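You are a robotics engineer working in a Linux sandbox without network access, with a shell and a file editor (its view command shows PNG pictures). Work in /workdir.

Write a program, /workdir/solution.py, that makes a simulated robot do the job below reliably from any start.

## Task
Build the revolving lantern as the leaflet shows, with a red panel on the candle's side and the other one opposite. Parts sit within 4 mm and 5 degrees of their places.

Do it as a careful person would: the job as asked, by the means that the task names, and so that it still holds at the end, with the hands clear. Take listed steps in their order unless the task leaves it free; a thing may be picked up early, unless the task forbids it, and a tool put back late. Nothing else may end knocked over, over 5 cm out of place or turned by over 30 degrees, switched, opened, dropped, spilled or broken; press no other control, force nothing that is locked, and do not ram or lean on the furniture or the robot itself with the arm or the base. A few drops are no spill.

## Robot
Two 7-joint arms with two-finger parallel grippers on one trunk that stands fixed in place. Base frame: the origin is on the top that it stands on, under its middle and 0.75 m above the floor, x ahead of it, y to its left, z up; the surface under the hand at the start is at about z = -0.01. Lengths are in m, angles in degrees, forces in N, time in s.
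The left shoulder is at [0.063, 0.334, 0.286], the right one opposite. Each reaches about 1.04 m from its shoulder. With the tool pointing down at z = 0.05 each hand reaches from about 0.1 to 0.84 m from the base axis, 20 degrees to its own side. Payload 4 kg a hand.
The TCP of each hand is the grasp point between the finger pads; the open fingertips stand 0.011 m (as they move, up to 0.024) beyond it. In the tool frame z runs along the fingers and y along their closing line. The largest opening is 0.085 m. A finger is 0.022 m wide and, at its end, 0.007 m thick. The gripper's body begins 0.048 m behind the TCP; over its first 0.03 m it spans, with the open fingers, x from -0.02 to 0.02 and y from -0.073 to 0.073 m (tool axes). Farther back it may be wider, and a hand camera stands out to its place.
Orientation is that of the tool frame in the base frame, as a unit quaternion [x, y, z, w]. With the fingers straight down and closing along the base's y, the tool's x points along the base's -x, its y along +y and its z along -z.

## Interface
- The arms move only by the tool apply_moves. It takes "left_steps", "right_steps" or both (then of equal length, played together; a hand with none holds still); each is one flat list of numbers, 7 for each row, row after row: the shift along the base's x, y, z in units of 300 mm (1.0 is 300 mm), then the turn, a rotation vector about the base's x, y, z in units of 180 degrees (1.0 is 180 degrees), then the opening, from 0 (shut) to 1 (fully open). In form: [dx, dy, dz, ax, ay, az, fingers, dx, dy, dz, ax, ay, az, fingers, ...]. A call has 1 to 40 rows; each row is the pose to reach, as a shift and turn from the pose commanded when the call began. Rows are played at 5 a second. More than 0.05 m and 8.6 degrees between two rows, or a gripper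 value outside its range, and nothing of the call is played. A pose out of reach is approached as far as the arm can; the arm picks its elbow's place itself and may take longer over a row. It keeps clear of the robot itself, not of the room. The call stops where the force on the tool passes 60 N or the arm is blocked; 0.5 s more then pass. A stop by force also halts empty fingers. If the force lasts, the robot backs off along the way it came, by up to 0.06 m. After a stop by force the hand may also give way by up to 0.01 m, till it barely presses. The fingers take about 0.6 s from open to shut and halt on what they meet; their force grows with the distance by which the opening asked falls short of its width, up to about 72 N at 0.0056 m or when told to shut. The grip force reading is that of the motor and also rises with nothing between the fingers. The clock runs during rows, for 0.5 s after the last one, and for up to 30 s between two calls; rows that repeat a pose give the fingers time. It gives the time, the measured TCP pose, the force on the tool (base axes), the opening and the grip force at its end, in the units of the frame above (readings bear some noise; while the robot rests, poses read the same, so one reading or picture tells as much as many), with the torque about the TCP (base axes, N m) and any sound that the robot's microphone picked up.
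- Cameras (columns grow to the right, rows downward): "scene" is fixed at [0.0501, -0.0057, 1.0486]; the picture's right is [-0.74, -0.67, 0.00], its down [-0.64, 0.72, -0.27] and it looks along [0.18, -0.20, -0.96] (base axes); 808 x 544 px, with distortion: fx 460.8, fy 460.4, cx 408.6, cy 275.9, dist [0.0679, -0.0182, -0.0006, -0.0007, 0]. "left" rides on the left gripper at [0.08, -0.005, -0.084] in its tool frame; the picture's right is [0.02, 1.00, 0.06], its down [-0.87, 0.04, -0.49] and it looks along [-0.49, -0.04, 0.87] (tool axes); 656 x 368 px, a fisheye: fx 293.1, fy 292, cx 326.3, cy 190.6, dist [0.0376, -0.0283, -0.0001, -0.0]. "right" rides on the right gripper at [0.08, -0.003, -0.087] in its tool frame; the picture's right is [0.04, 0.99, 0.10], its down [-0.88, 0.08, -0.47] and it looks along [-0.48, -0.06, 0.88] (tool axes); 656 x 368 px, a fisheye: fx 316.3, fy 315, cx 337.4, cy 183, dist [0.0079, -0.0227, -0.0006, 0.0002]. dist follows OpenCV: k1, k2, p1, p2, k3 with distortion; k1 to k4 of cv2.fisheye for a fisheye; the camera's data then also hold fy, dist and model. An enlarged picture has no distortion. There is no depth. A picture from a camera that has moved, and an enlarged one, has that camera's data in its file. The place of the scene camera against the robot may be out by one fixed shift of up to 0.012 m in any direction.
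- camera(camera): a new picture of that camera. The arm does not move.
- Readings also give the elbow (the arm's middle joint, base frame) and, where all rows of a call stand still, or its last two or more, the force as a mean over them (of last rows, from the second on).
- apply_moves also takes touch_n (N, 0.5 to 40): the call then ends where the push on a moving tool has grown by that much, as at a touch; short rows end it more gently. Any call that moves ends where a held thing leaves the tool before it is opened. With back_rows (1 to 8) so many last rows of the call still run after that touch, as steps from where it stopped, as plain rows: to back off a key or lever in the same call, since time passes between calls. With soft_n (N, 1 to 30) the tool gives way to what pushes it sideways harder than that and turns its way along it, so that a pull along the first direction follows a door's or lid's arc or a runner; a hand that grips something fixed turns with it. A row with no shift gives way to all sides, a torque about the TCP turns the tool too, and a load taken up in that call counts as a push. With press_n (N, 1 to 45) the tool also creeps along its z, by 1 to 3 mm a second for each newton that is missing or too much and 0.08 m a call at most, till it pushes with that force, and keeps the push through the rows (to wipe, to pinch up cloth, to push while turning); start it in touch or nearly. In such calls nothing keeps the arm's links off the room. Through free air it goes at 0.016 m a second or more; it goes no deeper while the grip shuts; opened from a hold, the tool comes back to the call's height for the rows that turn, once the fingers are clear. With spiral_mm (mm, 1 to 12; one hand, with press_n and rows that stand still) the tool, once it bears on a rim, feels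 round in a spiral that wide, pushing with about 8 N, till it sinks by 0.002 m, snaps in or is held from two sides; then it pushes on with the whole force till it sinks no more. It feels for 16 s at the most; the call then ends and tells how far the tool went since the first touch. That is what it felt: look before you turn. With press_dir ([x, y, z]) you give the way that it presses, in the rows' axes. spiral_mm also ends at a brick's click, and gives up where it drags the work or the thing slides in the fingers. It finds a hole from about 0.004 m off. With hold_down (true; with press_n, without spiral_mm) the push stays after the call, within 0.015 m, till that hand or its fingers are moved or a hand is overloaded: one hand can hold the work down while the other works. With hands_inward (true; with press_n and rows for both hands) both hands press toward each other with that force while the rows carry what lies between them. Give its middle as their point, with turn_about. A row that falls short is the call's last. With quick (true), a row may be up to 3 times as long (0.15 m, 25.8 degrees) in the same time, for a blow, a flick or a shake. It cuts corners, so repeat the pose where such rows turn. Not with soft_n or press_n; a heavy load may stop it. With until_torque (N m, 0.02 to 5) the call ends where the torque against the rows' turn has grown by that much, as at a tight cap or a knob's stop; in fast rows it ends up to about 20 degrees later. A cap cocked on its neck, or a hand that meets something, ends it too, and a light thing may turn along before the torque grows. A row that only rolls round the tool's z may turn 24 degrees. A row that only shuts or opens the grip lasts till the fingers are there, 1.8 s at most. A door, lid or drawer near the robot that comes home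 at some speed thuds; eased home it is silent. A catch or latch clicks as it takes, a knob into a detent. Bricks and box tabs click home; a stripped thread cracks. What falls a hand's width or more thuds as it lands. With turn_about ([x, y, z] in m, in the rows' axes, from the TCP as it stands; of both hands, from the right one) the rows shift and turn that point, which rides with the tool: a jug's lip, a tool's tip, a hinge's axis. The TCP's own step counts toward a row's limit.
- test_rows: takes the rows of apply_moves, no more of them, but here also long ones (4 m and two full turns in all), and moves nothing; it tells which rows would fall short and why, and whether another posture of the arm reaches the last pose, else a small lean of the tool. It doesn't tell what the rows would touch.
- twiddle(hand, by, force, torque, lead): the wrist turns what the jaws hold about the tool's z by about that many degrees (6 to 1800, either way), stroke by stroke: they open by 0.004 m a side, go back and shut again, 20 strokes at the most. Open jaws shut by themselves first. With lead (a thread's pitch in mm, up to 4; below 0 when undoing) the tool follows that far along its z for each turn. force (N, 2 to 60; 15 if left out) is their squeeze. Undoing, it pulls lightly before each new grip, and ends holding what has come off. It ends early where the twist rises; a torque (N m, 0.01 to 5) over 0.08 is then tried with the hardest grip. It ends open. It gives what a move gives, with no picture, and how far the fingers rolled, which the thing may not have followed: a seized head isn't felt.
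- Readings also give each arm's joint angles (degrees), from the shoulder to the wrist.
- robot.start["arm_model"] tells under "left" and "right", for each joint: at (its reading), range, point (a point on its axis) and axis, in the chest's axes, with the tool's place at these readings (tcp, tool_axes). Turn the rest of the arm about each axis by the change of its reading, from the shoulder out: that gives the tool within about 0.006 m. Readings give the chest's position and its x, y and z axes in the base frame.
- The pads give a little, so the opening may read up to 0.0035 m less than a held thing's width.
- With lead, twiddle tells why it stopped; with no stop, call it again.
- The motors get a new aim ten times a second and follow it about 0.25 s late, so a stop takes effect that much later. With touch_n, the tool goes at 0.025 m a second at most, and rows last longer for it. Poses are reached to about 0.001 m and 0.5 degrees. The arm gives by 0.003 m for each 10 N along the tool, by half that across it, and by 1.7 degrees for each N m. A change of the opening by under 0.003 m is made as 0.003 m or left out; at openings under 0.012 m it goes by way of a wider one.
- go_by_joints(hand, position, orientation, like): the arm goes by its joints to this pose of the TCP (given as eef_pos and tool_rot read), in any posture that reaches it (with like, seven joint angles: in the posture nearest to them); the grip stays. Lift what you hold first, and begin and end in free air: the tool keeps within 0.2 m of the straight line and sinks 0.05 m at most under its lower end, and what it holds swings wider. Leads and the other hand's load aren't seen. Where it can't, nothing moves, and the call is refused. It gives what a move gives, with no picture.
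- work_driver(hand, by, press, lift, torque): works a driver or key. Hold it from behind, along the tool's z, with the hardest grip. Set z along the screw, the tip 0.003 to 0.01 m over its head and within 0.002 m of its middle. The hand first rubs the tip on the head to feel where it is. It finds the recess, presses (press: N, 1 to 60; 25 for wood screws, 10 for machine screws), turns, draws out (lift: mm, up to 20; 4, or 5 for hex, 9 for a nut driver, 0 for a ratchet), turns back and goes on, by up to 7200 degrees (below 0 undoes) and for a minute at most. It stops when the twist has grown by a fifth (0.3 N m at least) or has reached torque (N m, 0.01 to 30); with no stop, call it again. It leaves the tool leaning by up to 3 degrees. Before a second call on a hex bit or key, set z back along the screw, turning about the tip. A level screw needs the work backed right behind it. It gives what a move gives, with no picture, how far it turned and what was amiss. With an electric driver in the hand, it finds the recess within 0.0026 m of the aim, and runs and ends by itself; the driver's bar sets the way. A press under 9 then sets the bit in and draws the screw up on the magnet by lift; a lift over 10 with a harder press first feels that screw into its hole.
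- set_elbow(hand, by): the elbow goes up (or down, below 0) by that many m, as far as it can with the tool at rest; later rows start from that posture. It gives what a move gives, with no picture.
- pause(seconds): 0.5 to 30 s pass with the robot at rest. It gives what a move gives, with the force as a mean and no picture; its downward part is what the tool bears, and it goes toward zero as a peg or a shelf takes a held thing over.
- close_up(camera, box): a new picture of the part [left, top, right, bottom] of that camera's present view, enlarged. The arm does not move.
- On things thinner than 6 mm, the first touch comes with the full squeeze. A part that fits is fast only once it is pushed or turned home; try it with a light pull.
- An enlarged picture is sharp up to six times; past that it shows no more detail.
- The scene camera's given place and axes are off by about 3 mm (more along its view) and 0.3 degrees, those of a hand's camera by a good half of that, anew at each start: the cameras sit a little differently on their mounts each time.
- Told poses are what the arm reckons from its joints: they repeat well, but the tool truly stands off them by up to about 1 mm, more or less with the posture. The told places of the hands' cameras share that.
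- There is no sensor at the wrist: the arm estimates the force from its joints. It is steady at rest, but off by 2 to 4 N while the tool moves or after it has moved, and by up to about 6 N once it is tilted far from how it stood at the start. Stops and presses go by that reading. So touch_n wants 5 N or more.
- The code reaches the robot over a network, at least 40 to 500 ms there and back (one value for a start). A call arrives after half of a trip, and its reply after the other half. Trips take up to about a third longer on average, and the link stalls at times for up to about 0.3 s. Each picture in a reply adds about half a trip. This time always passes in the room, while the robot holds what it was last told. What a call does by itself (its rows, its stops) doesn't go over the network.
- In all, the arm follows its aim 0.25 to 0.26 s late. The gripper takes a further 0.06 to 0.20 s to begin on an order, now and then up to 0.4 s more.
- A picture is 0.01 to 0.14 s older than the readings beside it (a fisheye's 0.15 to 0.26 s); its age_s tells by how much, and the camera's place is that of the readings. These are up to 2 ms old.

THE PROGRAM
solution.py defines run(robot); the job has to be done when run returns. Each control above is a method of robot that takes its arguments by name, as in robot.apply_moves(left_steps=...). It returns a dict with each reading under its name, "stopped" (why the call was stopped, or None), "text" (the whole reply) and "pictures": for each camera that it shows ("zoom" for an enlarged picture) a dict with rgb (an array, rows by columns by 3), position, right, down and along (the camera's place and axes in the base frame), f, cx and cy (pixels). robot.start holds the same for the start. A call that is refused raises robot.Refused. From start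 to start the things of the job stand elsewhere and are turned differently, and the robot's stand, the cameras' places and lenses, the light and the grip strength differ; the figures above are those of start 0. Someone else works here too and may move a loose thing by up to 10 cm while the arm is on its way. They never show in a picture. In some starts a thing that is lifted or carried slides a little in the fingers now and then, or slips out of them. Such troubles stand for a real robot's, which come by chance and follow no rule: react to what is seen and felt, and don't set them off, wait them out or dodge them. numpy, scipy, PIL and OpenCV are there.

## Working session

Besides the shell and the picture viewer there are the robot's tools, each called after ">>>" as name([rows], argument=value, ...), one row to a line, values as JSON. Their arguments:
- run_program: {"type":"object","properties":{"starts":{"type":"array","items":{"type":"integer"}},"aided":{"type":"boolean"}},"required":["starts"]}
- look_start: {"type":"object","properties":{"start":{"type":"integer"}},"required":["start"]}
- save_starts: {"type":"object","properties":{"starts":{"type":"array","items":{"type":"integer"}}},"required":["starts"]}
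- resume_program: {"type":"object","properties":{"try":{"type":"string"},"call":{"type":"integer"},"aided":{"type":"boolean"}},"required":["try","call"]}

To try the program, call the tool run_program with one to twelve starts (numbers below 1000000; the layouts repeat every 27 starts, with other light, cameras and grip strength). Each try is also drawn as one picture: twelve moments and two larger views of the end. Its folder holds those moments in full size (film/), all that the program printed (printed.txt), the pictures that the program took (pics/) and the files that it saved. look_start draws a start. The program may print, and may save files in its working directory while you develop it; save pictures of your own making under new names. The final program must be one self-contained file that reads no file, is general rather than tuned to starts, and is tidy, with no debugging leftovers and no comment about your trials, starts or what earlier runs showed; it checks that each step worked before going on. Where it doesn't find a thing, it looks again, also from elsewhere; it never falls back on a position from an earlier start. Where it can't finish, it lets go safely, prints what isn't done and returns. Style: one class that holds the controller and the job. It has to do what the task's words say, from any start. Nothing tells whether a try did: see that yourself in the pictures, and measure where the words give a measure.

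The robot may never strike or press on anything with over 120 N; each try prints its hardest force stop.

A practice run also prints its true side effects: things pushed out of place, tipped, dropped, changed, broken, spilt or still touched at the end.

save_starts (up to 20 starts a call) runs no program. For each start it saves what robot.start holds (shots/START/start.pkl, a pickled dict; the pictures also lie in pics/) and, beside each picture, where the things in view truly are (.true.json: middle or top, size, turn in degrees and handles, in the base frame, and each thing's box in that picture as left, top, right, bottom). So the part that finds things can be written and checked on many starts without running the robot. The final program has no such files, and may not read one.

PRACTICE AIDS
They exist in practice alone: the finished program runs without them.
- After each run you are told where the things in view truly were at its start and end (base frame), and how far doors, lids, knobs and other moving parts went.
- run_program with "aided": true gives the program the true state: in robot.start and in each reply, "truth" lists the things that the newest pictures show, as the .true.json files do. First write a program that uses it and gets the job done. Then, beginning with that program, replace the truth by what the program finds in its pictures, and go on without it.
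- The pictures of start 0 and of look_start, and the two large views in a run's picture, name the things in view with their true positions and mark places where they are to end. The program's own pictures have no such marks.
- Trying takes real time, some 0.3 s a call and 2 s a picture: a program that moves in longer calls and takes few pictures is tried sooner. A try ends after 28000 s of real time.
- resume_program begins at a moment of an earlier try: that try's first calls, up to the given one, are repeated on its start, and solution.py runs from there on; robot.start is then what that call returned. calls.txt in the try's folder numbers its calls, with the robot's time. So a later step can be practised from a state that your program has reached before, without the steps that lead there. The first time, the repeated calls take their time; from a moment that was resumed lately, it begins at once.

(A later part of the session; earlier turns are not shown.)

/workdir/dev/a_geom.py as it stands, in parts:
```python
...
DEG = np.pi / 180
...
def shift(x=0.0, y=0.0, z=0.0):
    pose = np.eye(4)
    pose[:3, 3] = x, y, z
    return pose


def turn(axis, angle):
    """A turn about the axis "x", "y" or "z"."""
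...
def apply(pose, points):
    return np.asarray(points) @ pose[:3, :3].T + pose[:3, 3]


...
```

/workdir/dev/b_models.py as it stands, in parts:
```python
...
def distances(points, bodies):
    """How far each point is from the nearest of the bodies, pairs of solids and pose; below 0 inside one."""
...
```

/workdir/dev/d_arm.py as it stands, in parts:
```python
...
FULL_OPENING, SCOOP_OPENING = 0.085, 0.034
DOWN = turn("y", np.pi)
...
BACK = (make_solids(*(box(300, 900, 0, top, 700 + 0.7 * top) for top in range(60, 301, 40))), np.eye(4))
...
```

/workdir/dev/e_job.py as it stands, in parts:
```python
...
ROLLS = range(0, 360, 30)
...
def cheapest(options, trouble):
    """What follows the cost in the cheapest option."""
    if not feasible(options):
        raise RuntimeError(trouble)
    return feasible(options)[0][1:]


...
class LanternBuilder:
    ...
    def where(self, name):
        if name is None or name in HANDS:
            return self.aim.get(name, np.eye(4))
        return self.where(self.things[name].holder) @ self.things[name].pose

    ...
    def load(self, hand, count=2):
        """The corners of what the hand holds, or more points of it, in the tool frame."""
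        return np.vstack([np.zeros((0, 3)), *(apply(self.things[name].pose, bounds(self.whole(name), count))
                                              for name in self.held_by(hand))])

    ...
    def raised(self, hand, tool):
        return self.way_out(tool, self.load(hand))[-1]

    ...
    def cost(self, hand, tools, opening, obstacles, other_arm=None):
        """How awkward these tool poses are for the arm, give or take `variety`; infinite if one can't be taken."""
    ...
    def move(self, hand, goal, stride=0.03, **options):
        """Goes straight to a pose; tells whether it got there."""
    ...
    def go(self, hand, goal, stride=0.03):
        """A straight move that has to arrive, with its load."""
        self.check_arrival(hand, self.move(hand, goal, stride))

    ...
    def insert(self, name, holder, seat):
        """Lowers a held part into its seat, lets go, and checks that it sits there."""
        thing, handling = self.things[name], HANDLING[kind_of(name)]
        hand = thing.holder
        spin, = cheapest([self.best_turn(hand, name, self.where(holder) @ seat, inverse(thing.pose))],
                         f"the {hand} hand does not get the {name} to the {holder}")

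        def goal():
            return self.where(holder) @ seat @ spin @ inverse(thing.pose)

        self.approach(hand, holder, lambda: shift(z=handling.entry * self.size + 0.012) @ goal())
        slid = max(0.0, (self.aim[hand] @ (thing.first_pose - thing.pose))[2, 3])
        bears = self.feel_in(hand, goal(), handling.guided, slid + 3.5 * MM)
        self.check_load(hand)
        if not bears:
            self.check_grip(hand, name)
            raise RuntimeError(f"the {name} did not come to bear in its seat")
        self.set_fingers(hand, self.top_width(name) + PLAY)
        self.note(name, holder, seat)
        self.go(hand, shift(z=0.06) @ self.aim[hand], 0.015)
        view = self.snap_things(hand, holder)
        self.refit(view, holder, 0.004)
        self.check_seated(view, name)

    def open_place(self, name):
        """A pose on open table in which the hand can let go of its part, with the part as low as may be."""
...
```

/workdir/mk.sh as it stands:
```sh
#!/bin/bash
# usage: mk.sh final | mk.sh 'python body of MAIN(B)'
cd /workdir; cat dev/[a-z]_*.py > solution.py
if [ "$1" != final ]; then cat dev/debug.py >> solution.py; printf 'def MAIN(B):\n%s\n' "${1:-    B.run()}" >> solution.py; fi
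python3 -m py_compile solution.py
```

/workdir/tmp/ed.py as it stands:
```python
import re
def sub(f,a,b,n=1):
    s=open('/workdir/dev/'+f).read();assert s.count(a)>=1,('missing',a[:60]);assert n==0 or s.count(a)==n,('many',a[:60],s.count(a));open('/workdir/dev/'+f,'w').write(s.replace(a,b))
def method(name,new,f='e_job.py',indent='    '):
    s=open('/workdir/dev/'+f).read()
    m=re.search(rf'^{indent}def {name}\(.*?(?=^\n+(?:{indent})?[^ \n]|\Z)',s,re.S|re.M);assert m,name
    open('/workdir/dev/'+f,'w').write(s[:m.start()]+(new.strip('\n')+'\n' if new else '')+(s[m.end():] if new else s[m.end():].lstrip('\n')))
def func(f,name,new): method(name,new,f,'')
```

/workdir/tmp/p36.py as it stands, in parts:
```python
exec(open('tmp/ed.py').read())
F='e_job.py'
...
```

```bash
cd /workdir; for s in 104 131 158 185 140 156 144 149; do echo "== $s"; grep -E "make_room|look_at_held| ! " runs/037_start$s/log.txt | cut -c1-160; grep -c PULL runs/037_start$s/log.txt; grep PULL runs/037_start$s/log.txt | sed -n '1p;$p' | cut -c1-110;  sed -n '/draw_out/,/insert post/p' runs/037_start$s/log.txt | grep -E "feel_down|fit_held" | cut -c1-150; done; cat tmp/check.py; cat tmp/e1.txt | head -3 | cut -c1-300
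```

```text
== 104
 487.9   make_room left post 4 <242.4 356.6 20.2 y125.7 t0.0> -> None 
 615.2    fit#195 v49 look_at_held post 4 share 0.84 size 0.998 d [0.5 1.9 1.7] [ 1.2  0.6 -0.2]
 651.7  ! insert the right hand did not get where it was sent
 901.7  ! grasp the crown is not where it was
 901.7  ! take the crown is not where it was
5
 539.3   PULL [218.6 416.1 136.4] t35.2 s-0.4 [2.7, 2.9, -15.8] [0.89, -0.35, -0.04] [68.4, 52.3, -4.9, 67.4, 
 575.9   PULL [221.3 419.4 221.3] t38.4 s1.5 [-1.0, -0.5, -1.2] [-0.07, -0.21, 0.0] [66.7, 46.4, -7.7, 65.3, -
 635.4    fit#196 v50 fit_held post 4 share 0.34 size 0.998 d [-0.5  0.6 -0.1] [-0.   0.1  0. ]
 635.4    fit#197 v50 fit_held post 4 share 0.39 size 1.005 d [-0.8  0.3  8.1] [-0.1  0.2  0.1]
 641.9    fit#199 v51 fit_held post 4 share 0.42 size 0.999 d [-0.6  0.6 -0.1] [-0.   0.1  0.1]
 641.9    fit#200 v51 fit_held post 4 share 0.40 size 1.002 d [-0.6  0.5 -1. ] [-0.   0.1 -0. ]
 648.0   feel_down right <245.5 348.0 120.8 y126.5 t34.7> 0.0025 -> 0.0054 w 0.0168 g 64.9 F [-0.5, -1.0, 8.0] e [0. 0. 0. 0. 0. 0.]
 677.4   feel_down left <258.7 48.6 102.2 y-73.9 t-24.0> -> -0.0001 w 0.0188 g 0.0 F [2.0, 1.6, -0.9] e [-0.2  0.  -0.1 -0.1 -0.1  0.1]
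 696.5    fit#205 v54 fit_held red panel 1 share 0.60 size 1.001 d [ 0.1 -0.1  0. ] [ 0. -0. -0.]
 696.5    fit#206 v54 fit_held red panel 1 share 0.60 size 1.000 d [ 0.1 -0.1  0.1] [ 0.  0. -0.]
 702.4    fit#208 v55 fit_held red panel 1 share 0.50 size 1.000 d [ 0.1 -0.1 -0. ] [-0.  0. -0.]
 702.4    fit#209 v55 fit_held red panel 1 share 0.50 size 1.000 d [ 0.1 -0.1 -0. ] [-0.  0. -0.]
 714.0   feel_down left <205.0 328.5 121.1 y35.9 t-24.0> 0.0025 -> 0.0038 w 0.0032 g 59.6 F [1.8, 0.7, 0.5] e [-0.1 -0.6 -0.   0.1  0.  -0.1]
 737.1   feel_down left <218.1 39.4 101.5 y-73.1 t-12.0> -> -0.0002 w 0.0188 g 0.1 F [1.2, 1.8, 0.7] e [ 0.1 -0.1 -0.2  0.2  0.  -0. ]
 750.8    fit#216 v59 fit_held yellow panel 2 share 0.77 size 1.001 d [-0.3 -0.1  0.4] [-0. -0. -0.]
 750.8    fit#217 v59 fit_held yellow panel 2 share 0.78 size 0.999 d [-0.2 -0.2  0.8] [-0. -0. -0.]
 755.8    fit#219 v60 fit_held yellow panel 2 share 0.71 size 1.001 d [-0.3 -0.1  0.4] [-0. -0. -0.]
 755.8    fit#220 v60 fit_held yellow panel 2 share 0.73 size 0.999 d [-0.2 -0.2  0.8] [-0. -0. -0.]
 767.5   feel_down left <274.3 310.6 120.1 y-54.1 t-12.0> 0.0025 -> 0.0037 w 0.0032 g 59.6 F [0.3, 0.3, 0.2] e [ 0.4 -0.   0.   0.  -0.2 -0.2]
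 789.9   feel_down left <182.9 26.0 102.2 y-72.9 t-24.0> -> -0.0006 w 0.0188 g 0.1 F [1.2, 1.1, 0.5] e [ 0.1  0.  -0.6  0.1 -0.1  0.1]
 801.5    fit#227 v64 fit_held yellow panel 1 share 0.83 size 0.998 d [-0.3 -0.2 -0.1] [ 0.  0. -0.]
 801.5    fit#228 v64 fit_held yellow panel 1 share 0.83 size 0.999 d [-0.3 -0.2 -0.2] [-0. -0. -0.]
 806.8    fit#230 v65 fit_held yellow panel 1 share 0.65 size 0.999 d [-0.3 -0.2 -0.1] [ 0.  0. -0.]
 806.8    fit#231 v65 fit_held yellow panel 1 share 0.65 size 1.000 d [-0.3 -0.2 -0.3] [ 0.  0. -0.]
 819.0   feel_down left <191.7 247.6 121.1 y-54.3 t-24.0> 0.0025 -> 0.0038 w 0.0032 g 59.8 F [1.0, 1.2, 1.4] e [-0.5  0.5 -0.  -0.   0.1  0.2]
 841.0   feel_down left <146.5 18.2 101.6 y-73.7 t-11.8> -> -0.0001 w 0.0188 g 0.1 F [2.0, 2.9, 0.1] e [-0.2  0.1 -0.1  0.  -0.2 -0.2]
 859.6    fit#238 v69 fit_held red panel 2 share 0.68 size 1.001 d [-0.1 -0.   0.3] [ 0. -0.  0.]
 859.6    fit#239 v69 fit_held red panel 2 share 0.77 size 1.001 d [-0.1  0.1  0.6] [-0.  0.  0.]
 865.5    fit#241 v70 fit_held red panel 2 share 0.76 size 1.004 d [-0.1 -0.1  0.3] [ 0. -0.  0.]
 865.5    fit#242 v70 fit_held red panel 2 share 0.81 size 1.003 d [0.  0.  0.8] [-0.  0.  0.]
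 878.0   feel_down left <263.3 242.6 119.6 y35.7 t-12.0> 0.0025 -> 0.0043 w 0.0032 g 60.0 F [0.0, 1.0, -0.5] e [-0.1  0.1 -0.  -0.1  0.1  0.2]
1022.6   feel_down left <249.2 -128.0 32.3 y-53.0 t12.0> -> -0.0005 w 0.0377 g 0.0 F [1.5, 0.5, -0.2] e [-0.2  0.2 -0.5 -0.   0.1 -0. ]
1037.9    fit#250 v82 fit_held crown share 0.86 size 0.996 d [-0.1  0.  -0.2] [-0.   0.1  0.1]
1037.9    fit#251 v82 fit_held crown share 0.86 size 0.998 d [-0.1  0.1 -0.5] [-0.   0.1  0.1]
1045.0    fit#253 v83 fit_held crown share 0.90 size 0.996 d [-0.1  0.1 -0.2] [-0.   0.1  0.1]
1045.0    fit#254 v83 fit_held crown share 0.90 size 0.998 d [-0.1  0.1 -0.4] [-0.   0.1  0.1]
1052.5   feel_down left <231.9 284.0 156.1 y-144.6 t11.9> 0.0025 -> 0.0043 w 0.022 g 64.6 F [1.5, 0.5, 0.2] e [ 0.2 -0.3  0.   0.   0.2  0.2]
== 131
 470.8   make_room left post 4 <241.0 355.7 20.1 y126.1 t0.0> -> None 
 595.0    fit#195 v49 look_at_held post 4 share 0.85 size 1.001 d [-0.1 -1.5  0.8] [-0.6 -0.1 -0.1]
5
 520.0   PULL [218.7 415.6 135.1] t34.4 s-0.8 [-0.1, 2.7, -5.2] [-0.4, -0.36, 0.02] [69.2, 52.6, -3.1, 66.3, -
 556.8   PULL [223.5 424.8 219.8] t40.1 s2.1 [-0.2, 0.7, 0.1] [0.14, 0.22, 0.2] [66.1, 46.5, -8.6, 66.5, -23.1
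 614.9    fit#196 v50 fit_held post 4 share 0.50 size 1.001 d [-0.2  0.2  0. ] [ 0.  -0.1 -0. ]
 614.9    fit#197 v50 fit_held post 4 share 0.51 size 1.000 d [-0.2  0.2  0.2] [ 0.  -0.1 -0. ]
 621.2    fit#199 v51 fit_held post 4 share 0.61 size 1.002 d [0.  0.4 0.1] [ 0.  -0.1 -0.1]
 621.2    fit#200 v51 fit_held post 4 share 0.61 size 1.000 d [0.  0.5 0.5] [ 0.  -0.1 -0.1]
 626.9   feel_down right <248.1 348.8 121.1 y126.3 t36.7> 0.0025 -> 0.0044 w 0.0167 g 57.4 F [-0.5, -0.3, 7.7] e [-0.2  0.2  4.4 -0.1  0.1 -0.1]
== 158
 180.0  ! take the spindle slipped out of the left hand
 480.5   make_room left post 4 <243.1 356.0 20.8 y126.1 t0.0> -> None 
1
 527.2   PULL [221.1 417.1 206.2] t36.1 s0.1 [1.2, 0.7, 0.5] [-0.16, 0.13, -0.12] [69.5, 47.6, -1.9, 63.6, -26
 527.2   PULL [221.1 417.1 206.2] t36.1 s0.1 [1.2, 0.7, 0.5] [-0.16, 0.13, -0.12] [69.5, 47.6, -1.9, 63.6, -26
 558.1    fit#207 v53 fit_held post 4 share 0.45 size 1.001 d [0.4 0.3 0. ] [ 0.2 -0.2  0.1]
 558.1    fit#208 v53 fit_held post 4 share 0.45 size 1.000 d [0.4 0.3 0.3] [ 0.2 -0.3  0.1]
 563.7    fit#210 v54 fit_held post 4 share 0.58 size 1.001 d [-0.2 -0.2  0. ] [-0.1  0.1  0. ]
 563.7    fit#211 v54 fit_held post 4 share 0.59 size 1.000 d [-0.3 -0.2  0.5] [-0.1  0.2  0. ]
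 568.0   feel_down right <249.0 348.3 122.6 y126.2 t36.0> 0.0025 -> 0.0241 w 0.0167 g 90.1 F [1.5, -0.3, 1.0] e [ 0.8  0.2  0.  -0.   0.1 -0.2]
 572.5   feel_down right <249.5 347.7 122.6 y126.2 t36.0> 0.0025 -> 0.0047 w 0.0167 g 90.9 F [1.8, -1.3, 7.1] e [ 0.3  0.2  4.7 -0.1  0.1 -0.1]
== 185
 434.9   make_room left post 4 <242.9 356.7 20.0 y126.0 t0.0> -> None 
1
 480.8   PULL [221.1 418.8 206. ] t36.1 s0.1 [0.4, -1.1, -2.6] [0.09, 0.14, -0.11] [69.5, 47.7, -2.5, 63.5, -2
 480.8   PULL [221.1 418.8 206. ] t36.1 s0.1 [0.4, -1.1, -2.6] [0.09, 0.14, -0.11] [69.5, 47.7, -2.5, 63.5, -2
 510.0    fit#196 v49 fit_held post 4 share 0.61 size 1.003 d [-0.2  0.   0.1] [0.1 0.2 0.1]
 510.0    fit#197 v49 fit_held post 4 share 0.61 size 1.000 d [-0.2  0.   1. ] [0.1 0.2 0.1]
 514.7    fit#199 v50 fit_held post 4 share 0.64 size 1.002 d [0.2 0.  0.1] [0.1 0.  0.2]
 514.7    fit#200 v50 fit_held post 4 share 0.64 size 1.000 d [0.2 0.1 1. ] [ 0.1 -0.1  0.2]
 520.0   feel_down right <248.1 349.8 121.9 y125.8 t35.9> 0.0025 -> 0.0038 w 0.0168 g 58.6 F [0.0, -3.7, 3.9] e [ 0.   0.5  3.8 -0.1 -0.1  0.1]
== 140
 764.7    fit#196 v49 look_at_held post 4 share 0.85 size 1.001 d [-0.2  0.4 -1.3] [-0.1 -0.4 -0.2]
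1036.0  ! grasp the crown is not where it was
1036.0  ! take the crown is not where it was
29
 484.5   PULL [187.9 297.  133. ] t36.0 s-0.5 [0.6, -0.9, -0.2] [0.18, -0.44, 0.2] [60.5, 59.6, -4.6, 52.4, -3
 730.1   PULL [192.6 304.4 234.3] t36.2 s2.0 [-0.9, 1.7, -0.5] [-0.21, -0.25, 0.11] [57.6, 55.2, -13.2, 43.9, 
 788.3    fit#197 v50 fit_held post 4 share 0.61 size 1.005 d [ 0.2 -0.7  0.2] [-0.2 -0.3  0.2]
 788.3    fit#198 v50 fit_held post 4 share 0.61 size 1.000 d [ 0.2 -0.7  1.3] [-0.2 -0.3  0.2]
 793.3    fit#200 v51 fit_held post 4 share 0.70 size 1.004 d [-0.1 -0.5  0.1] [-0.1 -0.2  0.1]
 793.3    fit#201 v51 fit_held post 4 share 0.70 size 1.000 d [-0.1 -0.5  1.2] [-0.1 -0.2  0.1]
 799.2   feel_down right <291.7 200.6 130.3 y52.9 t36.4> 0.0025 -> 0.0031 w 0.0185 g 76.2 F [0.1, -2.7, 4.0] e [ 0.6  0.3  3.1 -0.1 -0.2 -0.1]
== 156
 807.4  ! insert the crown slipped out of the right hand
7
 465.9   PULL [245.4 296.4 136.4] t35.8 s0.0 [-0.4, -3.1, -19.0] [-0.08, 0.11, -0.1] [58.5, 41.6, -6.9, 91.7, 
 517.2   PULL [246.  298.  161.1] t36.1 s0.2 [-1.4, -0.2, -1.3] [-0.07, 0.37, 0.13] [59.1, 39.5, -5.9, 90.5, -
 542.7    fit#198 v49 fit_held post 4 share 0.53 size 0.998 d [ 0.7 -0.2 -0. ] [ 0.1 -0.3 -0.1]
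 542.7    fit#199 v49 fit_held post 4 share 0.53 size 0.999 d [ 0.7 -0.2 -0.4] [ 0.1 -0.3 -0.1]
 547.8    fit#201 v50 fit_held post 4 share 0.57 size 0.998 d [ 0.2 -0.3 -0. ] [ 0.  -0.1 -0.2]
 547.8    fit#202 v50 fit_held post 4 share 0.57 size 0.999 d [ 0.2 -0.3 -0.5] [ 0.  -0.1 -0.1]
 553.2   feel_down right <191.2 238.5 127.2 y95.6 t36.0> 0.0025 -> 0.0056 w 0.0177 g 75.5 F [-1.3, -1.3, 0.2] e [-0.3  0.3  0.  -0.1  0.1  0.2]
 554.7   feel_down right <191.2 238.5 127.2 y95.6 t36.0> 0.0015 -> 0.0056 w 0.0177 g 75.7 F [-0.8, -0.5, 0.2] e [-0.3  0.3  0.  -0.1  0.1  0.1]
== 144
0
== 149
49
 474.6   PULL [  96.3 -218.8  128.5] t-24.1 s-0.2 [-1.8, -1.6, -11.3] [0.0, -0.39, -0.21] [73.4, 14.4, -1.5, 1
 891.3   PULL [  96.  -217.7  170.1] t-24.2 s-0.3 [-1.6, -0.7, -1.7] [-0.1, -0.31, -0.14] [68.6, 7.7, -6.8, 13
 925.9    fit#192 v49 fit_held post 4 share 0.75 size 1.000 d [-0.1 -0.1 -0. ] [-0.1  0.1 -0. ]
 925.9    fit#193 v49 fit_held post 4 share 0.77 size 1.000 d [-0.1 -0.2 -0. ] [-0.1  0.1 -0. ]
 931.5    fit#195 v50 fit_held post 4 share 0.73 size 0.999 d [-0.1 -0.2  0. ] [-0.1  0.1 -0. ]
 931.5    fit#196 v50 fit_held post 4 share 0.73 size 0.999 d [-0.1 -0.2  0. ] [-0.1  0.1 -0. ]
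 937.9   feel_down right <332.3 -200.4 124.4 y94.6 t-23.9> 0.0025 -> 0.0041 w 0.0168 g 29.1 F [-0.9, -0.3, -0.4] e [ 0.4 -0.2  0.  -0.3  0.1 -0.3]
import numpy as np,sys
# rows: start | base | 4 posts | spindle | candle | drum | red yellow yellow red | crown  (x y z yaw, mm/deg)
for l in open(sys.argv[1]):
    k,*v=l.replace('|',' ').split();v=np.array(v,float).reshape(-1,4);b=v[0];a=np.radians(b[3])
    R=np.array([[np.cos(a),np.sin(a)],[-np.sin(a),np.cos(a)]]);p=np.c_[(v[1:,:2]-b[:2])@R.T,v[1:,2]-b[2]]
    c=np.rint(p[5,:2]/21);n=c[::-1];sg=lambda i,d:np.sign(p[i,:2]@d)
    w=np.array([*[[*np.sign(q[:2])*56.1,60.5] for q in p[:4]],[0,0,33],[*c*21,25],[0,0,67.5],[*c*56.1*sg(7,c),63],[*n*56.1*sg(8,n),63],[*-n*56.1*sg(8,n),63],[*-c*56.1*sg(7,c),63],[0,0,139]])
    s=(p*w).sum()/(w*w).sum();e=np.linalg.norm(p-s*w,axis=1);y=np.abs((v[[1,2,3,4,8,9,10,11,12],3]-b[3]+45)%90-45)
    print(k,f'size {s:.3f} worst offset {e.max():.1f} mm, worst turn {y.max():.0f} deg, corners {len({tuple(x) for x in w[:4]})}')
14 284 -262 13 -86|235 -318 70 -86|332 -206 70 94|227 -213 70 -176|340 -310 70 5|284 -262 44 -85|264 -263 36 -105|283 -261 77 -166|231 -266 72 95|286 -314 72 4|279 -209 72 4|335 -257 72 94|283 -261 143 4
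15 227 28 9 -66|200 -43 67 24|156 55 67 114|255 99 67 114|299 0 67 -66|228 28 40 -63|209 19 33 138|227 28 74 24|276 50 69 115|250 -21 69 -156|206 77 69 24|179 7 69 114|228 28 142 -156
16 327 -145 12 -86|275 -204 72 -176|378 -86 72 4|268 -93 72 94|386 -197 72 4|327 -145 45 55|305 -146 37 111|327 -145 79 -22|271 -148 74 -86|331 -200 74 -176|323 -89 74 4|383 -142 74 -86|327 -144 150 94
```

View /workdir/runs/037_start104/film.png

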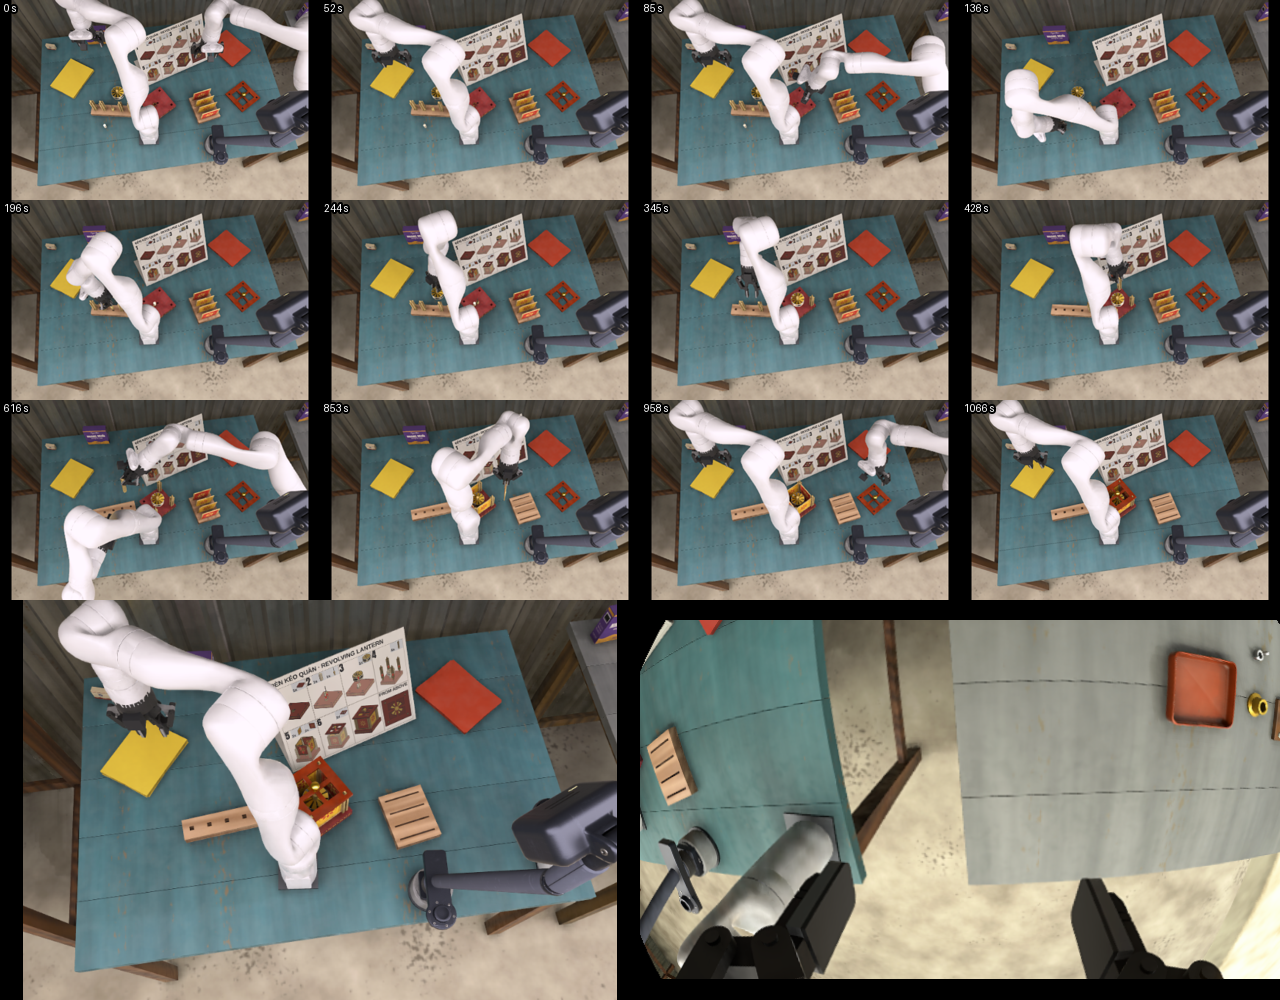

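```bash
cd /workdir; grep -B7 -A3 "did not get" runs/037_start104/log.txt | cut -c1-260; echo; grep -B3 -A3 "feel_down right <248.1 348.8" runs/037_start131/log.txt | cut -c1-260; cat > tmp/endtruth.py <<'EOF'
import pickle,sys,numpy as np
for r in sys.argv[1:]:
    L=pickle.load(open(f'runs/{r}/log.pkl','rb'));T=L['views'][-1]['truth'] or []
    g=lambda n:[t for t in T if t['name']==n]
    try:
        red=g('red panel');rows=g('lantern base')+g('lantern post')+g('spindle')+g('short candle')+g('fish drum')+[red[0],*g('yellow panel'),red[1]]+g('lantern crown')
        assert len(rows)==13
        k=[x for x in rows[0] if 'turn' in x or 'yaw' in x][0]
        print(r,'|'.join(' '.join(f'{v*1000:.1f}' for v in t['centre'])+f' {t[k]}' for t in rows))
    except Exception as e: print(r,'incomplete',[t['name'] for t in T],file=sys.stderr)
EOF
python3 tmp/endtruth.py 037_start{104,131,158,185,140,156,144,149} > tmp/e2.txt; python3 tmp/check.py tmp/e2.txt
```

```text
 635.4    fit#197 v50 fit_held post 4 share 0.39 size 1.005 d [-0.8  0.3  8.1] [-0.1  0.2  0.1]
 635.4    fit#198 v50 refit base share 0.80 size 1.001 d [-0.1 -0.7  0. ] [-0.1  0.1  0.3]
 641.9    fit#199 v51 fit_held post 4 share 0.42 size 0.999 d [-0.6  0.6 -0.1] [-0.   0.1  0.1]
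 641.9    fit#200 v51 fit_held post 4 share 0.40 size 1.002 d [-0.6  0.5 -1. ] [-0.   0.1 -0. ]
 641.9    fit#201 v51 refit base share 0.84 size 0.999 d [-0.1 -0.1 -0.1] [ 0.  -0.   0.1]
 648.0   feel_down right <245.5 348.0 120.8 y126.5 t34.7> 0.0025 -> 0.0054 w 0.0168 g 64.9 F [-0.5, -1.0, 8.0] e [0. 0. 0. 0. 0. 0.]
 650.1   set_fingers right 0.0327 -> None w 0.0325 g 0.1 F [-1.6, -0.3, 1.2] e [ 0.1 -0.2 -0.1  0.2  0.1 -0.1]
 651.7  ! insert the right hand did not get where it was sent
 651.7   build_in post 4 <52.1 -52.1 26.0 y0.0 t0.0> -> None 
 651.7 ===== red panel 1 call 317 real 724
 654.0   set_fingers left 0.0193 -> None w 0.0188 g 0.1 F [0.1, -0.4, -1.3] e [ 0.1 -0.2 -0.2 -0.1 -0.1  0. ]

 621.2    fit#199 v51 fit_held post 4 share 0.61 size 1.002 d [0.  0.4 0.1] [ 0.  -0.1 -0.1]
 621.2    fit#200 v51 fit_held post 4 share 0.61 size 1.000 d [0.  0.5 0.5] [ 0.  -0.1 -0.1]
 621.2    fit#201 v51 refit base share 0.77 size 1.000 d [-0.1  0.1  0. ] [-0.  -0.1  0.1]
 626.9   feel_down right <248.1 348.8 121.1 y126.3 t36.7> 0.0025 -> 0.0044 w 0.0167 g 57.4 F [-0.5, -0.3, 7.7] e [-0.2  0.2  4.4 -0.1  0.1 -0.1]
 629.0   set_fingers right 0.0327 -> None w 0.0327 g 0.0 F [-0.1, 0.8, 2.0] e [-0.2  0.1  4.4 -0.   0.2 -0.1]
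 631.7    fit#202 v52 refit base share 0.82 size 1.000 d [-0.4  0.1 -0. ] [ 0.  -0.1  0.2]
 631.7    fit#203 v52 fit_seated post 4 share 0.91 size 1.003 d [0.1 0.1 0.3] [ 0.1 -0.1 -0.2]
037_start104 size 0.930 worst offset 1.1 mm, worst turn 1 deg, corners 4
037_start131 size 0.929 worst offset 1.3 mm, worst turn 1 deg, corners 4
037_start158 size 0.930 worst offset 1.7 mm, worst turn 0 deg, corners 4
037_start185 size 0.931 worst offset 1.9 mm, worst turn 1 deg, corners 4
037_start140 size 1.026 worst offset 1.7 mm, worst turn 0 deg, corners 4
037_start156 size 0.980 worst offset 1.6 mm, worst turn 1 deg, corners 4
037_start144 size 1.055 worst offset 1.6 mm, worst turn 1 deg, corners 4
037_start149 size 0.936 worst offset 1.0 mm, worst turn 1 deg, corners 4
```

```bash
cd /workdir; cat > tmp/p38.py <<'EOF'
exec(open('tmp/ed.py').read())
sub('e_job.py','''        self.go(hand, shift(z=0.06) @ self.aim[hand], 0.015)
''','''        self.move(hand, shift(z=0.06) @ self.aim[hand], 0.015)
''')
EOF
python3 tmp/p38.py; ./mk.sh "    B.persist(B.survey);SEATS=dict(B.steps())
    for n in ('spindle','post 1'):
        B.persist(lambda:B.take(n,B.where('base')@SEATS[n]) if n in B.things else (B.recover(n,SEATS[n]),B.take(n,B.where('base')@SEATS[n])));h=B.homes[n]
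        B.homes[n]=SimpleNamespace(holder=None,pose=shift(2,0,0));B.put_back(n);B.homes[n]=h;print(n,_fmt(B.where(n)),round(lean(B.where(n))/DEG))
        B.build_in(n,SEATS[n])
    B.clear_hands()"
```

```text
(no output)
```

>>> run_program(starts=[1,14,23], aided=true)

```text
start 1: the program ran to its end; ended at 902 s after 336 calls; force stops 0; side effects: none; picture: runs/038_start1/film.png
truly, at the start (base frame, m): lantern base middle [0.205, -0.021, 0.012], turned 97.0 degrees; lantern post middle [0.229, 0.381, 0.072], turned 97.0 degrees; lantern post middle [0.241, 0.183, 0.072], turned -176.0 degrees; lantern post middle [0.235, 0.282, 0.072], turned 90.0 degrees; lantern post middle [0.238, 0.233, 0.072], turned -87.0 degrees; spindle middle [0.232, 0.332, 0.045], turned -8.0 degrees; short candle middle [0.155, 0.249, 0.009], turned -16.0 degrees; fish drum middle [0.355, 0.216, 0.02], turned 6.0 degrees; red panel middle [0.397, -0.187, 0.051], turned -86.0 degrees; yellow panel middle [0.318, -0.193, 0.051], turned 94.0 degrees; yellow panel middle [0.279, -0.196, 0.051], turned -86.0 degrees; red panel middle [0.358, -0.19, 0.051], turned 94.0 degrees; lantern crown middle [0.369, -0.399, 0.013], turned 112.0 degrees; leaflet middle [0.574, 0.152, 0.123], turned -86.0 degrees; panel rack middle [0.338, -0.192, 0.005], turned -86.0 degrees; stack of craft paper middle [0.631, -0.473, -0.001], turned -107.0 degrees
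truly, at the end (base frame, m): lantern base middle [0.206, -0.02, 0.012], turned 97.0 degrees; lantern post middle [0.159, -0.082, 0.072], turned -83.0 degrees; lantern post middle [0.241, 0.184, 0.072], turned -176.0 degrees; lantern post middle [0.235, 0.283, 0.072], turned 90.0 degrees; lantern post middle [0.238, 0.233, 0.072], turned -87.0 degrees; spindle middle [0.207, -0.02, 0.045], turned -88.0 degrees; short candle middle [0.155, 0.249, 0.009], turned -16.0 degrees; fish drum middle [0.355, 0.216, 0.02], turned 6.0 degrees; red panel middle [0.397, -0.187, 0.051], turned -86.0 degrees; yellow panel middle [0.318, -0.193, 0.051], turned 94.0 degrees; yellow panel middle [0.279, -0.196, 0.051], turned -86.0 degrees; red panel middle [0.358, -0.19, 0.051], turned 94.0 degrees; lantern crown middle [0.369, -0.399, 0.013], turned 112.0 degrees; stack of craft paper middle [0.481, 0.512, -0.001], turned -113.0 degrees
spindle <160.9 -481.2 8.2 y60.0 t66.0> 66
the spindle is not where it was; trying again
the spindle is not where it was; trying again
post 1 <498.6 50.0 7.3 y-90.0 t0.0> 72
the fingers did not shut on the post 1 as they should; trying again
real 762 cpu 115

start 14: the program ran to its end; ended at 7144 s after 2239 calls; force stops 0; side effects: feast spindle on the floor; picture: runs/038_start14/film.png
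truly, at the start (base frame, m): lantern base middle [0.284, -0.262, 0.013], turned -86.0 degrees; lantern post middle [0.124, -0.086, 0.07], turned -16.0 degrees; lantern post middle [0.095, -0.224, 0.07], turned 78.0 degrees; lantern post middle [0.114, -0.132, 0.07], turned -101.0 degrees; lantern post middle [0.105, -0.178, 0.07], turned -16.0 degrees; spindle middle [0.134, -0.041, 0.044], turned -26.0 degrees; short candle middle [0.322, -0.066, 0.01], turned 176.0 degrees; fish drum middle [0.38, -0.117, 0.02], turned -49.0 degrees; red panel middle [0.421, -0.415, 0.049], turned 101.0 degrees; yellow panel middle [0.345, -0.43, 0.049], turned -79.0 degrees; yellow panel middle [0.308, -0.437, 0.049], turned -79.0 degrees; red panel middle [0.382, -0.422, 0.049], turned 101.0 degrees; lantern crown middle [0.267, -0.676, 0.014], turned -11.0 degrees; mosquito coil box middle [0.723, 0.007, 0.061], turned 102.0 degrees; panel rack middle [0.364, -0.426, 0.006], turned -79.0 degrees; leaflet middle [0.583, -0.305, 0.131], turned -88.0 degrees
truly, at the end (base frame, m): lantern base middle [0.284, -0.262, 0.013], turned -86.0 degrees; lantern post middle [0.124, -0.086, 0.07], turned -16.0 degrees; lantern post middle [0.095, -0.224, 0.07], turned 78.0 degrees; lantern post middle [0.114, -0.132, 0.07], turned -101.0 degrees; lantern post middle [0.105, -0.178, 0.07], turned -16.0 degrees; spindle middle [0.559, 0.278, -0.738], turned -178.0 degrees; short candle middle [0.322, -0.066, 0.01], turned 176.0 degrees; fish drum middle [0.38, -0.117, 0.02], turned -49.0 degrees; red panel middle [0.421, -0.415, 0.049], turned 101.0 degrees; yellow panel middle [0.345, -0.43, 0.049], turned -79.0 degrees; yellow panel middle [0.308, -0.437, 0.049], turned -79.0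 degrees; red panel middle [0.382, -0.422, 0.049], turned 101.0 degrees; lantern crown middle [0.267, -0.676, 0.014], turned -11.0 degrees
spindle <389.3 468.5 9.3 y160.9 t66.7> 72
the spindle is not where it was; trying again
the spindle is nowhere to be seen; trying again
the spindle is nowhere to be seen; trying again
the spindle is nowhere to be seen; trying again
the spindle is nowhere to be seen; trying again
the spindle is nowhere to be seen; trying again
the spindle is nowhere to be seen; trying again
the spindle is nowhere to be seen; trying again
the spindle is nowhere to be seen; trying again
the spindle is nowhere to be seen; trying again
the spindle is nowhere to be seen; trying again
arch_fallen
    raise RuntimeError(f"the {name} is nowhere to be seen")
RuntimeError: the spindle is nowhere to be seen

real 6272 cpu 1883

start 23: the program ran to its end; ended at 4354 s after 1372 calls; force stops 0; side effects: feast spindle on the floor; picture: runs/038_start23/film.png
truly, at the start (base frame, m): 
truly, at the end (base frame, m): 
spindle <289.8 -517.6 9.7 y60.0 t-66.0> 66
the spindle is not where it was; trying again
the spindle is nowhere to be seen; trying again
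the spindle is nowhere to be seen; trying again
the spindle is nowhere to be seen; trying again
the spindle is nowhere to be seen; trying again
the spindle is nowhere to be seen; trying again
the spindle is nowhere to be seen; trying again
the spindle is nowhere to be seen; trying again
no hand reaches the spindle; trying again
no hand reaches the spindle; trying again
no hand reaches the spindle; trying again
^
  File "solution.py", line 823, in cheapest
    raise RuntimeError(trouble)
RuntimeError: no hand reaches the spindle

real 3875 cpu 1188
```

```bash
cd /workdir; cat > tmp/p39.py <<'EOF'
exec(open('tmp/ed.py').read())
method('open_place','''    def open_place(self, name):
        """Where the hand can let go of its part, as low as may be: among the things, and not to roll to a near edge."""
        thing, obstacles, options = self.things[name], self.obstacles(name), []
        hand, middle = thing.holder, self.where("base")[:3, 3]
        spots = np.array([(x, y, self.table) for x in np.arange(0.15, 0.5, 0.04) for y in np.arange(-0.5, 0.51, 0.04)])
        spots = sorted(spots[distances(spots, obstacles[:-1]) > 0.075], key=lambda spot: abs(spot - middle) @ (3, 1, 0))
        for (rank, spot), yaw, tilt in itertools.product(enumerate(spots[:20]), ROLLS, range(-72, 73, 6)):
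            tool = turn("z", yaw * DEG) @ DOWN @ turn("y", tilt * DEG)
            points = apply(tool, self.load(hand))
            tool = shift(*spot - (*points.mean(0)[:2], points[:, 2].min())) @ tool
            place = tool @ thing.pose
            effort = self.cost(hand, [tool, self.raised(hand, tool)], FULL_OPENING / 2, obstacles)
            options.append((effort + 200 * np.ptp(points[:, 2]) + 10 * abs(place[1, 2]) + 0.3 * rank, place))
        return cheapest(options, f"there is no place to lay the {name} down")[0]
''')
EOF
python3 tmp/p39.py; ./mk.sh "    B.persist(B.survey);SEATS=dict(B.steps())
    for n in ('spindle','post 1'):
        B.take(n,B.where('base')@SEATS[n]);h=B.homes[n]
        B.homes[n]=SimpleNamespace(holder=None,pose=shift(2,0,0));B.put_back(n);B.homes[n]=h;print(n,_fmt(B.where(n)),round(lean(B.where(n))/DEG))
    B.clear_hands();B.robot.pause(seconds=30)"
```

```text
(no output)
```

>>> run_program(starts=[3,14,23,7], aided=true)

```text
start 3: the program ran to its end; ended at 228 s after 79 calls; force stops 0; side effects: feast post is still touched; feast lantern leaflet is still touched; picture: runs/039_start3/film.png
truly, at the start (base frame, m): lantern base middle [0.331, -0.161, 0.015], turned -119.0 degrees; lantern post middle [0.18, 0.129, 0.073], turned 85.0 degrees; lantern post middle [0.179, 0.082, 0.073], turned 89.0 degrees; lantern post middle [0.178, 0.034, 0.073], turned 84.0 degrees; lantern post middle [0.176, -0.062, 0.073], turned -91.0 degrees; spindle middle [0.177, -0.014, 0.047], turned 173.0 degrees; short candle middle [0.416, 0.171, 0.012], turned 99.0 degrees; fish drum middle [0.345, 0.352, 0.023], turned 169.0 degrees; red panel middle [0.207, -0.375, 0.052], turned 102.0 degrees; yellow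 panel middle [0.169, -0.383, 0.052], turned 102.0 degrees; yellow panel middle [0.244, -0.367, 0.052], turned 102.0 degrees; red panel middle [0.284, -0.359, 0.052], turned 102.0 degrees; lantern crown middle [0.264, -0.565, 0.016], turned -120.0 degrees; leaflet middle [0.592, -0.094, 0.136], turned -74.0 degrees; panel rack middle [0.226, -0.371, 0.008], turned -78.0 degrees; post rack middle [0.178, 0.034, 0.01], turned -91.0 degrees
truly, at the end (base frame, m): lantern base middle [0.331, -0.161, 0.015], turned -119.0 degrees; lantern post middle [0.359, 0.104, 0.199], turned 160.0 degrees; lantern post middle [0.179, 0.082, 0.073], turned 89.0 degrees; lantern post middle [0.178, 0.034, 0.073], turned 84.0 degrees; lantern post middle [0.176, -0.062, 0.073], turned -91.0 degrees; spindle middle [0.348, 0.018, 0.004], turned 90.0 degrees; short candle middle [0.416, 0.171, 0.012], turned 99.0 degrees; fish drum middle [0.345, 0.352, 0.023], turned 169.0 degrees; red panel middle [0.207, -0.375, 0.052], turned 102.0 degrees; yellow panel middle [0.169, -0.383, 0.052], turned 102.0 degrees; yellow panel middle [0.244, -0.367, 0.052], turned 102.0 degrees; red panel middle [0.284, -0.359, 0.052], turned 102.0 degrees; lantern crown middle [0.264, -0.565, 0.016], turned -120.0 degrees; leaflet middle [0.593, -0.094, 0.136], turned -74.0 degrees; post rack middle [0.178, 0.034, 0.01], turned -91.0 degrees; mosquito coil box middle [0.706, 0.174, 0.064], turned -91.0 degrees
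spindle <363.5 20.0 18.2 y0.0 t36.0> 36
ntimeError(f"the {hand} hand did not get where it was sent")
RuntimeError: the right hand did not get where it was sent

real 255 cpu 58

start 14: the program ran to its end; ended at 265 s after 83 calls; force stops 0; side effects: none; picture: runs/039_start14/film.png
truly, at the start (base frame, m): lantern base middle [0.284, -0.262, 0.013], turned -86.0 degrees; lantern post middle [0.124, -0.086, 0.07], turned -16.0 degrees; lantern post middle [0.095, -0.224, 0.07], turned 78.0 degrees; lantern post middle [0.114, -0.132, 0.07], turned -101.0 degrees; lantern post middle [0.105, -0.178, 0.07], turned -16.0 degrees; spindle middle [0.134, -0.041, 0.044], turned -26.0 degrees; short candle middle [0.322, -0.066, 0.01], turned 176.0 degrees; fish drum middle [0.38, -0.117, 0.02], turned -49.0 degrees; red panel middle [0.421, -0.415, 0.049], turned 101.0 degrees; yellow panel middle [0.345, -0.43, 0.049], turned -79.0 degrees; yellow panel middle [0.308, -0.437, 0.049], turned -79.0 degrees; red panel middle [0.382, -0.422, 0.049], turned 101.0 degrees; lantern crown middle [0.267, -0.676, 0.014], turned -11.0 degrees; mosquito coil box middle [0.723, 0.007, 0.061], turned 102.0 degrees; panel rack middle [0.364, -0.426, 0.006], turned -79.0 degrees; leaflet middle [0.583, -0.305, 0.131], turned -88.0 degrees
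truly, at the end (base frame, m): lantern base middle [0.284, -0.262, 0.013], turned -86.0 degrees; lantern post middle [0.19, -0.5, 0.004], turned -90.0 degrees; lantern post middle [0.095, -0.224, 0.07], turned 78.0 degrees; lantern post middle [0.114, -0.133, 0.07], turned -101.0 degrees; lantern post middle [0.105, -0.178, 0.07], turned -16.0 degrees; spindle middle [0.276, 0.018, 0.002], turned 91.0 degrees; short candle middle [0.322, -0.066, 0.01], turned 176.0 degrees; fish drum middle [0.38, -0.117, 0.02], turned -49.0 degrees; red panel middle [0.421, -0.415, 0.049], turned 101.0 degrees; yellow panel middle [0.345, -0.43, 0.049], turned -79.0 degrees; yellow panel middle [0.308, -0.437, 0.049], turned -79.0 degrees; red panel middle [0.382, -0.422, 0.049], turned 101.0 degrees; lantern crown middle [0.267, -0.676, 0.014], turned -11.0 degrees; panel rack middle [0.364, -0.426, 0.006], turned -79.0 degrees; stack of craft paper middle [0.512, -0.745, 0.001], turned -52.0 degrees
spindle <249.5 20.0 11.6 y-146.6 t61.9> 66
post 1 <237.1 -500.0 7.3 y0.0 t78.0> 78
real 281 cpu 57

start 23: the program ran to its end; ended at 163 s after 58 calls; force stops 1, the hardest at 77 N; side effects: feast spindle is still touched; feast lantern leaflet is still touched; picture: runs/039_start23/film.png
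truly, at the start (base frame, m): 
truly, at the end (base frame, m): lantern base middle [0.231, 0.284, 0.012], turned -144.0 degrees; lantern post middle [0.195, 0.471, 0.068], turned 86.0 degrees; lantern post middle [0.202, 0.564, 0.068], turned 174.0 degrees; lantern post middle [0.206, 0.61, 0.068], turned -1.0 degrees; lantern post middle [0.191, 0.425, 0.068], turned 176.0 degrees; spindle middle [0.363, 0.38, 0.149], turned -140.0 degrees; short candle middle [0.115, 0.559, 0.009], turned -117.0 degrees; fish drum middle [0.3, 0.499, 0.02], turned 43.0 degrees; red panel middle [0.148, 0.021, 0.049], turned -73.0 degrees; yellow panel middle [0.184, 0.031, 0.049], turned -73.0 degrees; yellow panel middle [0.219, 0.042, 0.049], turned -73.0 degrees; red panel middle [0.255, 0.053, 0.049], turned -73.0 degrees; lantern crown middle [0.266, -0.179, 0.013], turned -54.0 degrees; leaflet middle [0.503, 0.202, 0.118], turned -66.0 degrees; post rack middle [0.199, 0.517, 0.008], turned -94.0 degrees; mosquito coil box middle [0.647, 0.624, 0.058], turned -89.0 degrees
untimeError(f"the {hand} hand did not get where it was sent")
RuntimeError: the left hand did not get where it was sent

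real 175 cpu 38

start 7: the program ran to its end; ended at 207 s after 80 calls; force stops 0; side effects: feast post is still touched; picture: runs/039_start7/film.png
truly, at the start (base frame, m): lantern base middle [0.279, -0.274, 0.016], turned -88.0 degrees; lantern post middle [0.204, 0.06, 0.072], turned 63.0 degrees; lantern post middle [0.183, 0.018, 0.072], turned 63.0 degrees; lantern post middle [0.161, -0.023, 0.072], turned -114.0 degrees; lantern post middle [0.119, -0.107, 0.072], turned 153.0 degrees; spindle middle [0.14, -0.065, 0.047], turned 127.0 degrees; short candle middle [0.429, -0.099, 0.013], turned -44.0 degrees; fish drum middle [0.326, -0.058, 0.023], turned -101.0 degrees; red panel middle [0.182, -0.437, 0.052], turned -101.0 degrees; yellow panel middle [0.29, -0.458, 0.052], turned 79.0 degrees; yellow panel middle [0.256, -0.451, 0.052], turned -101.0 degrees; red panel middle [0.219, -0.444, 0.052], turned 79.0 degrees; lantern crown middle [0.302, -0.663, 0.017], turned 169.0 degrees; mosquito coil box middle [0.677, 0.138, 0.056], turned -95.0 degrees; leaflet middle [0.604, -0.274, 0.122], turned -80.0 degrees; panel rack middle [0.236, -0.448, 0.009], turned -101.0 degrees
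truly, at the end (base frame, m): lantern base middle [0.279, -0.274, 0.016], turned -88.0 degrees; lantern post middle [0.43, -0.259, 0.122], turned -29.0 degrees; lantern post middle [0.183, 0.019, 0.072], turned 63.0 degrees; lantern post middle [0.161, -0.023, 0.072], turned -114.0 degrees; lantern post middle [0.119, -0.106, 0.072], turned 153.0 degrees; spindle middle [0.311, 0.141, 0.005], turned 90.0 degrees; short candle middle [0.429, -0.099, 0.013], turned -44.0 degrees; fish drum middle [0.326, -0.058, 0.023], turned -101.0 degrees; red panel middle [0.182, -0.437, 0.052], turned -101.0 degrees; yellow panel middle [0.29, -0.458, 0.052], turned 79.0 degrees; yellow panel middle [0.256, -0.451, 0.052], turned -101.0 degrees; red panel middle [0.219, -0.444, 0.052], turned 79.0 degrees; lantern crown middle [0.302, -0.663, 0.017], turned 169.0 degrees; leaflet middle [0.604, -0.274, 0.122], turned -80.0 degrees; panel rack middle [0.236, -0.448, 0.009], turned -101.0 degrees; post rack middle [0.161, -0.023, 0.011], turned -117.0 degrees
spindle <329.5 140.0 15.1 y28.2 t56.8> 60
ntimeError(f"the {hand} hand did not get where it was sent")
RuntimeError: the right hand did not get where it was sent

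real 242 cpu 56
```

```bash
cd /workdir; cat > tmp/p40.py <<'EOF'
exec(open('tmp/ed.py').read())
sub('e_job.py','''        thing, obstacles, options = self.things[name], self.obstacles(name), []
        hand, middle''','''        thing, obstacles, options = self.things[name], [BACK, *self.obstacles(name)], []
        hand, middle''')
EOF
python3 tmp/p40.py; grep -B6 " ! \|STOP.*force on the tool passed\|blocked" runs/039_start7/log.txt | tail -8 | cut -c1-200;  ./mk.sh "    B.persist(B.survey);SEATS=dict(B.steps())
    for n in ('spindle','post 1'):
        B.take(n,B.where('base')@SEATS[n]);h=B.homes[n]
        B.homes[n]=SimpleNamespace(holder=None,pose=shift(2,0,0));B.put_back(n);B.homes[n]=h;print(n,_fmt(B.where(n)),round(lean(B.where(n))/DEG))
    B.clear_hands();B.robot.pause(seconds=30)"
```

```text
(no output)
```

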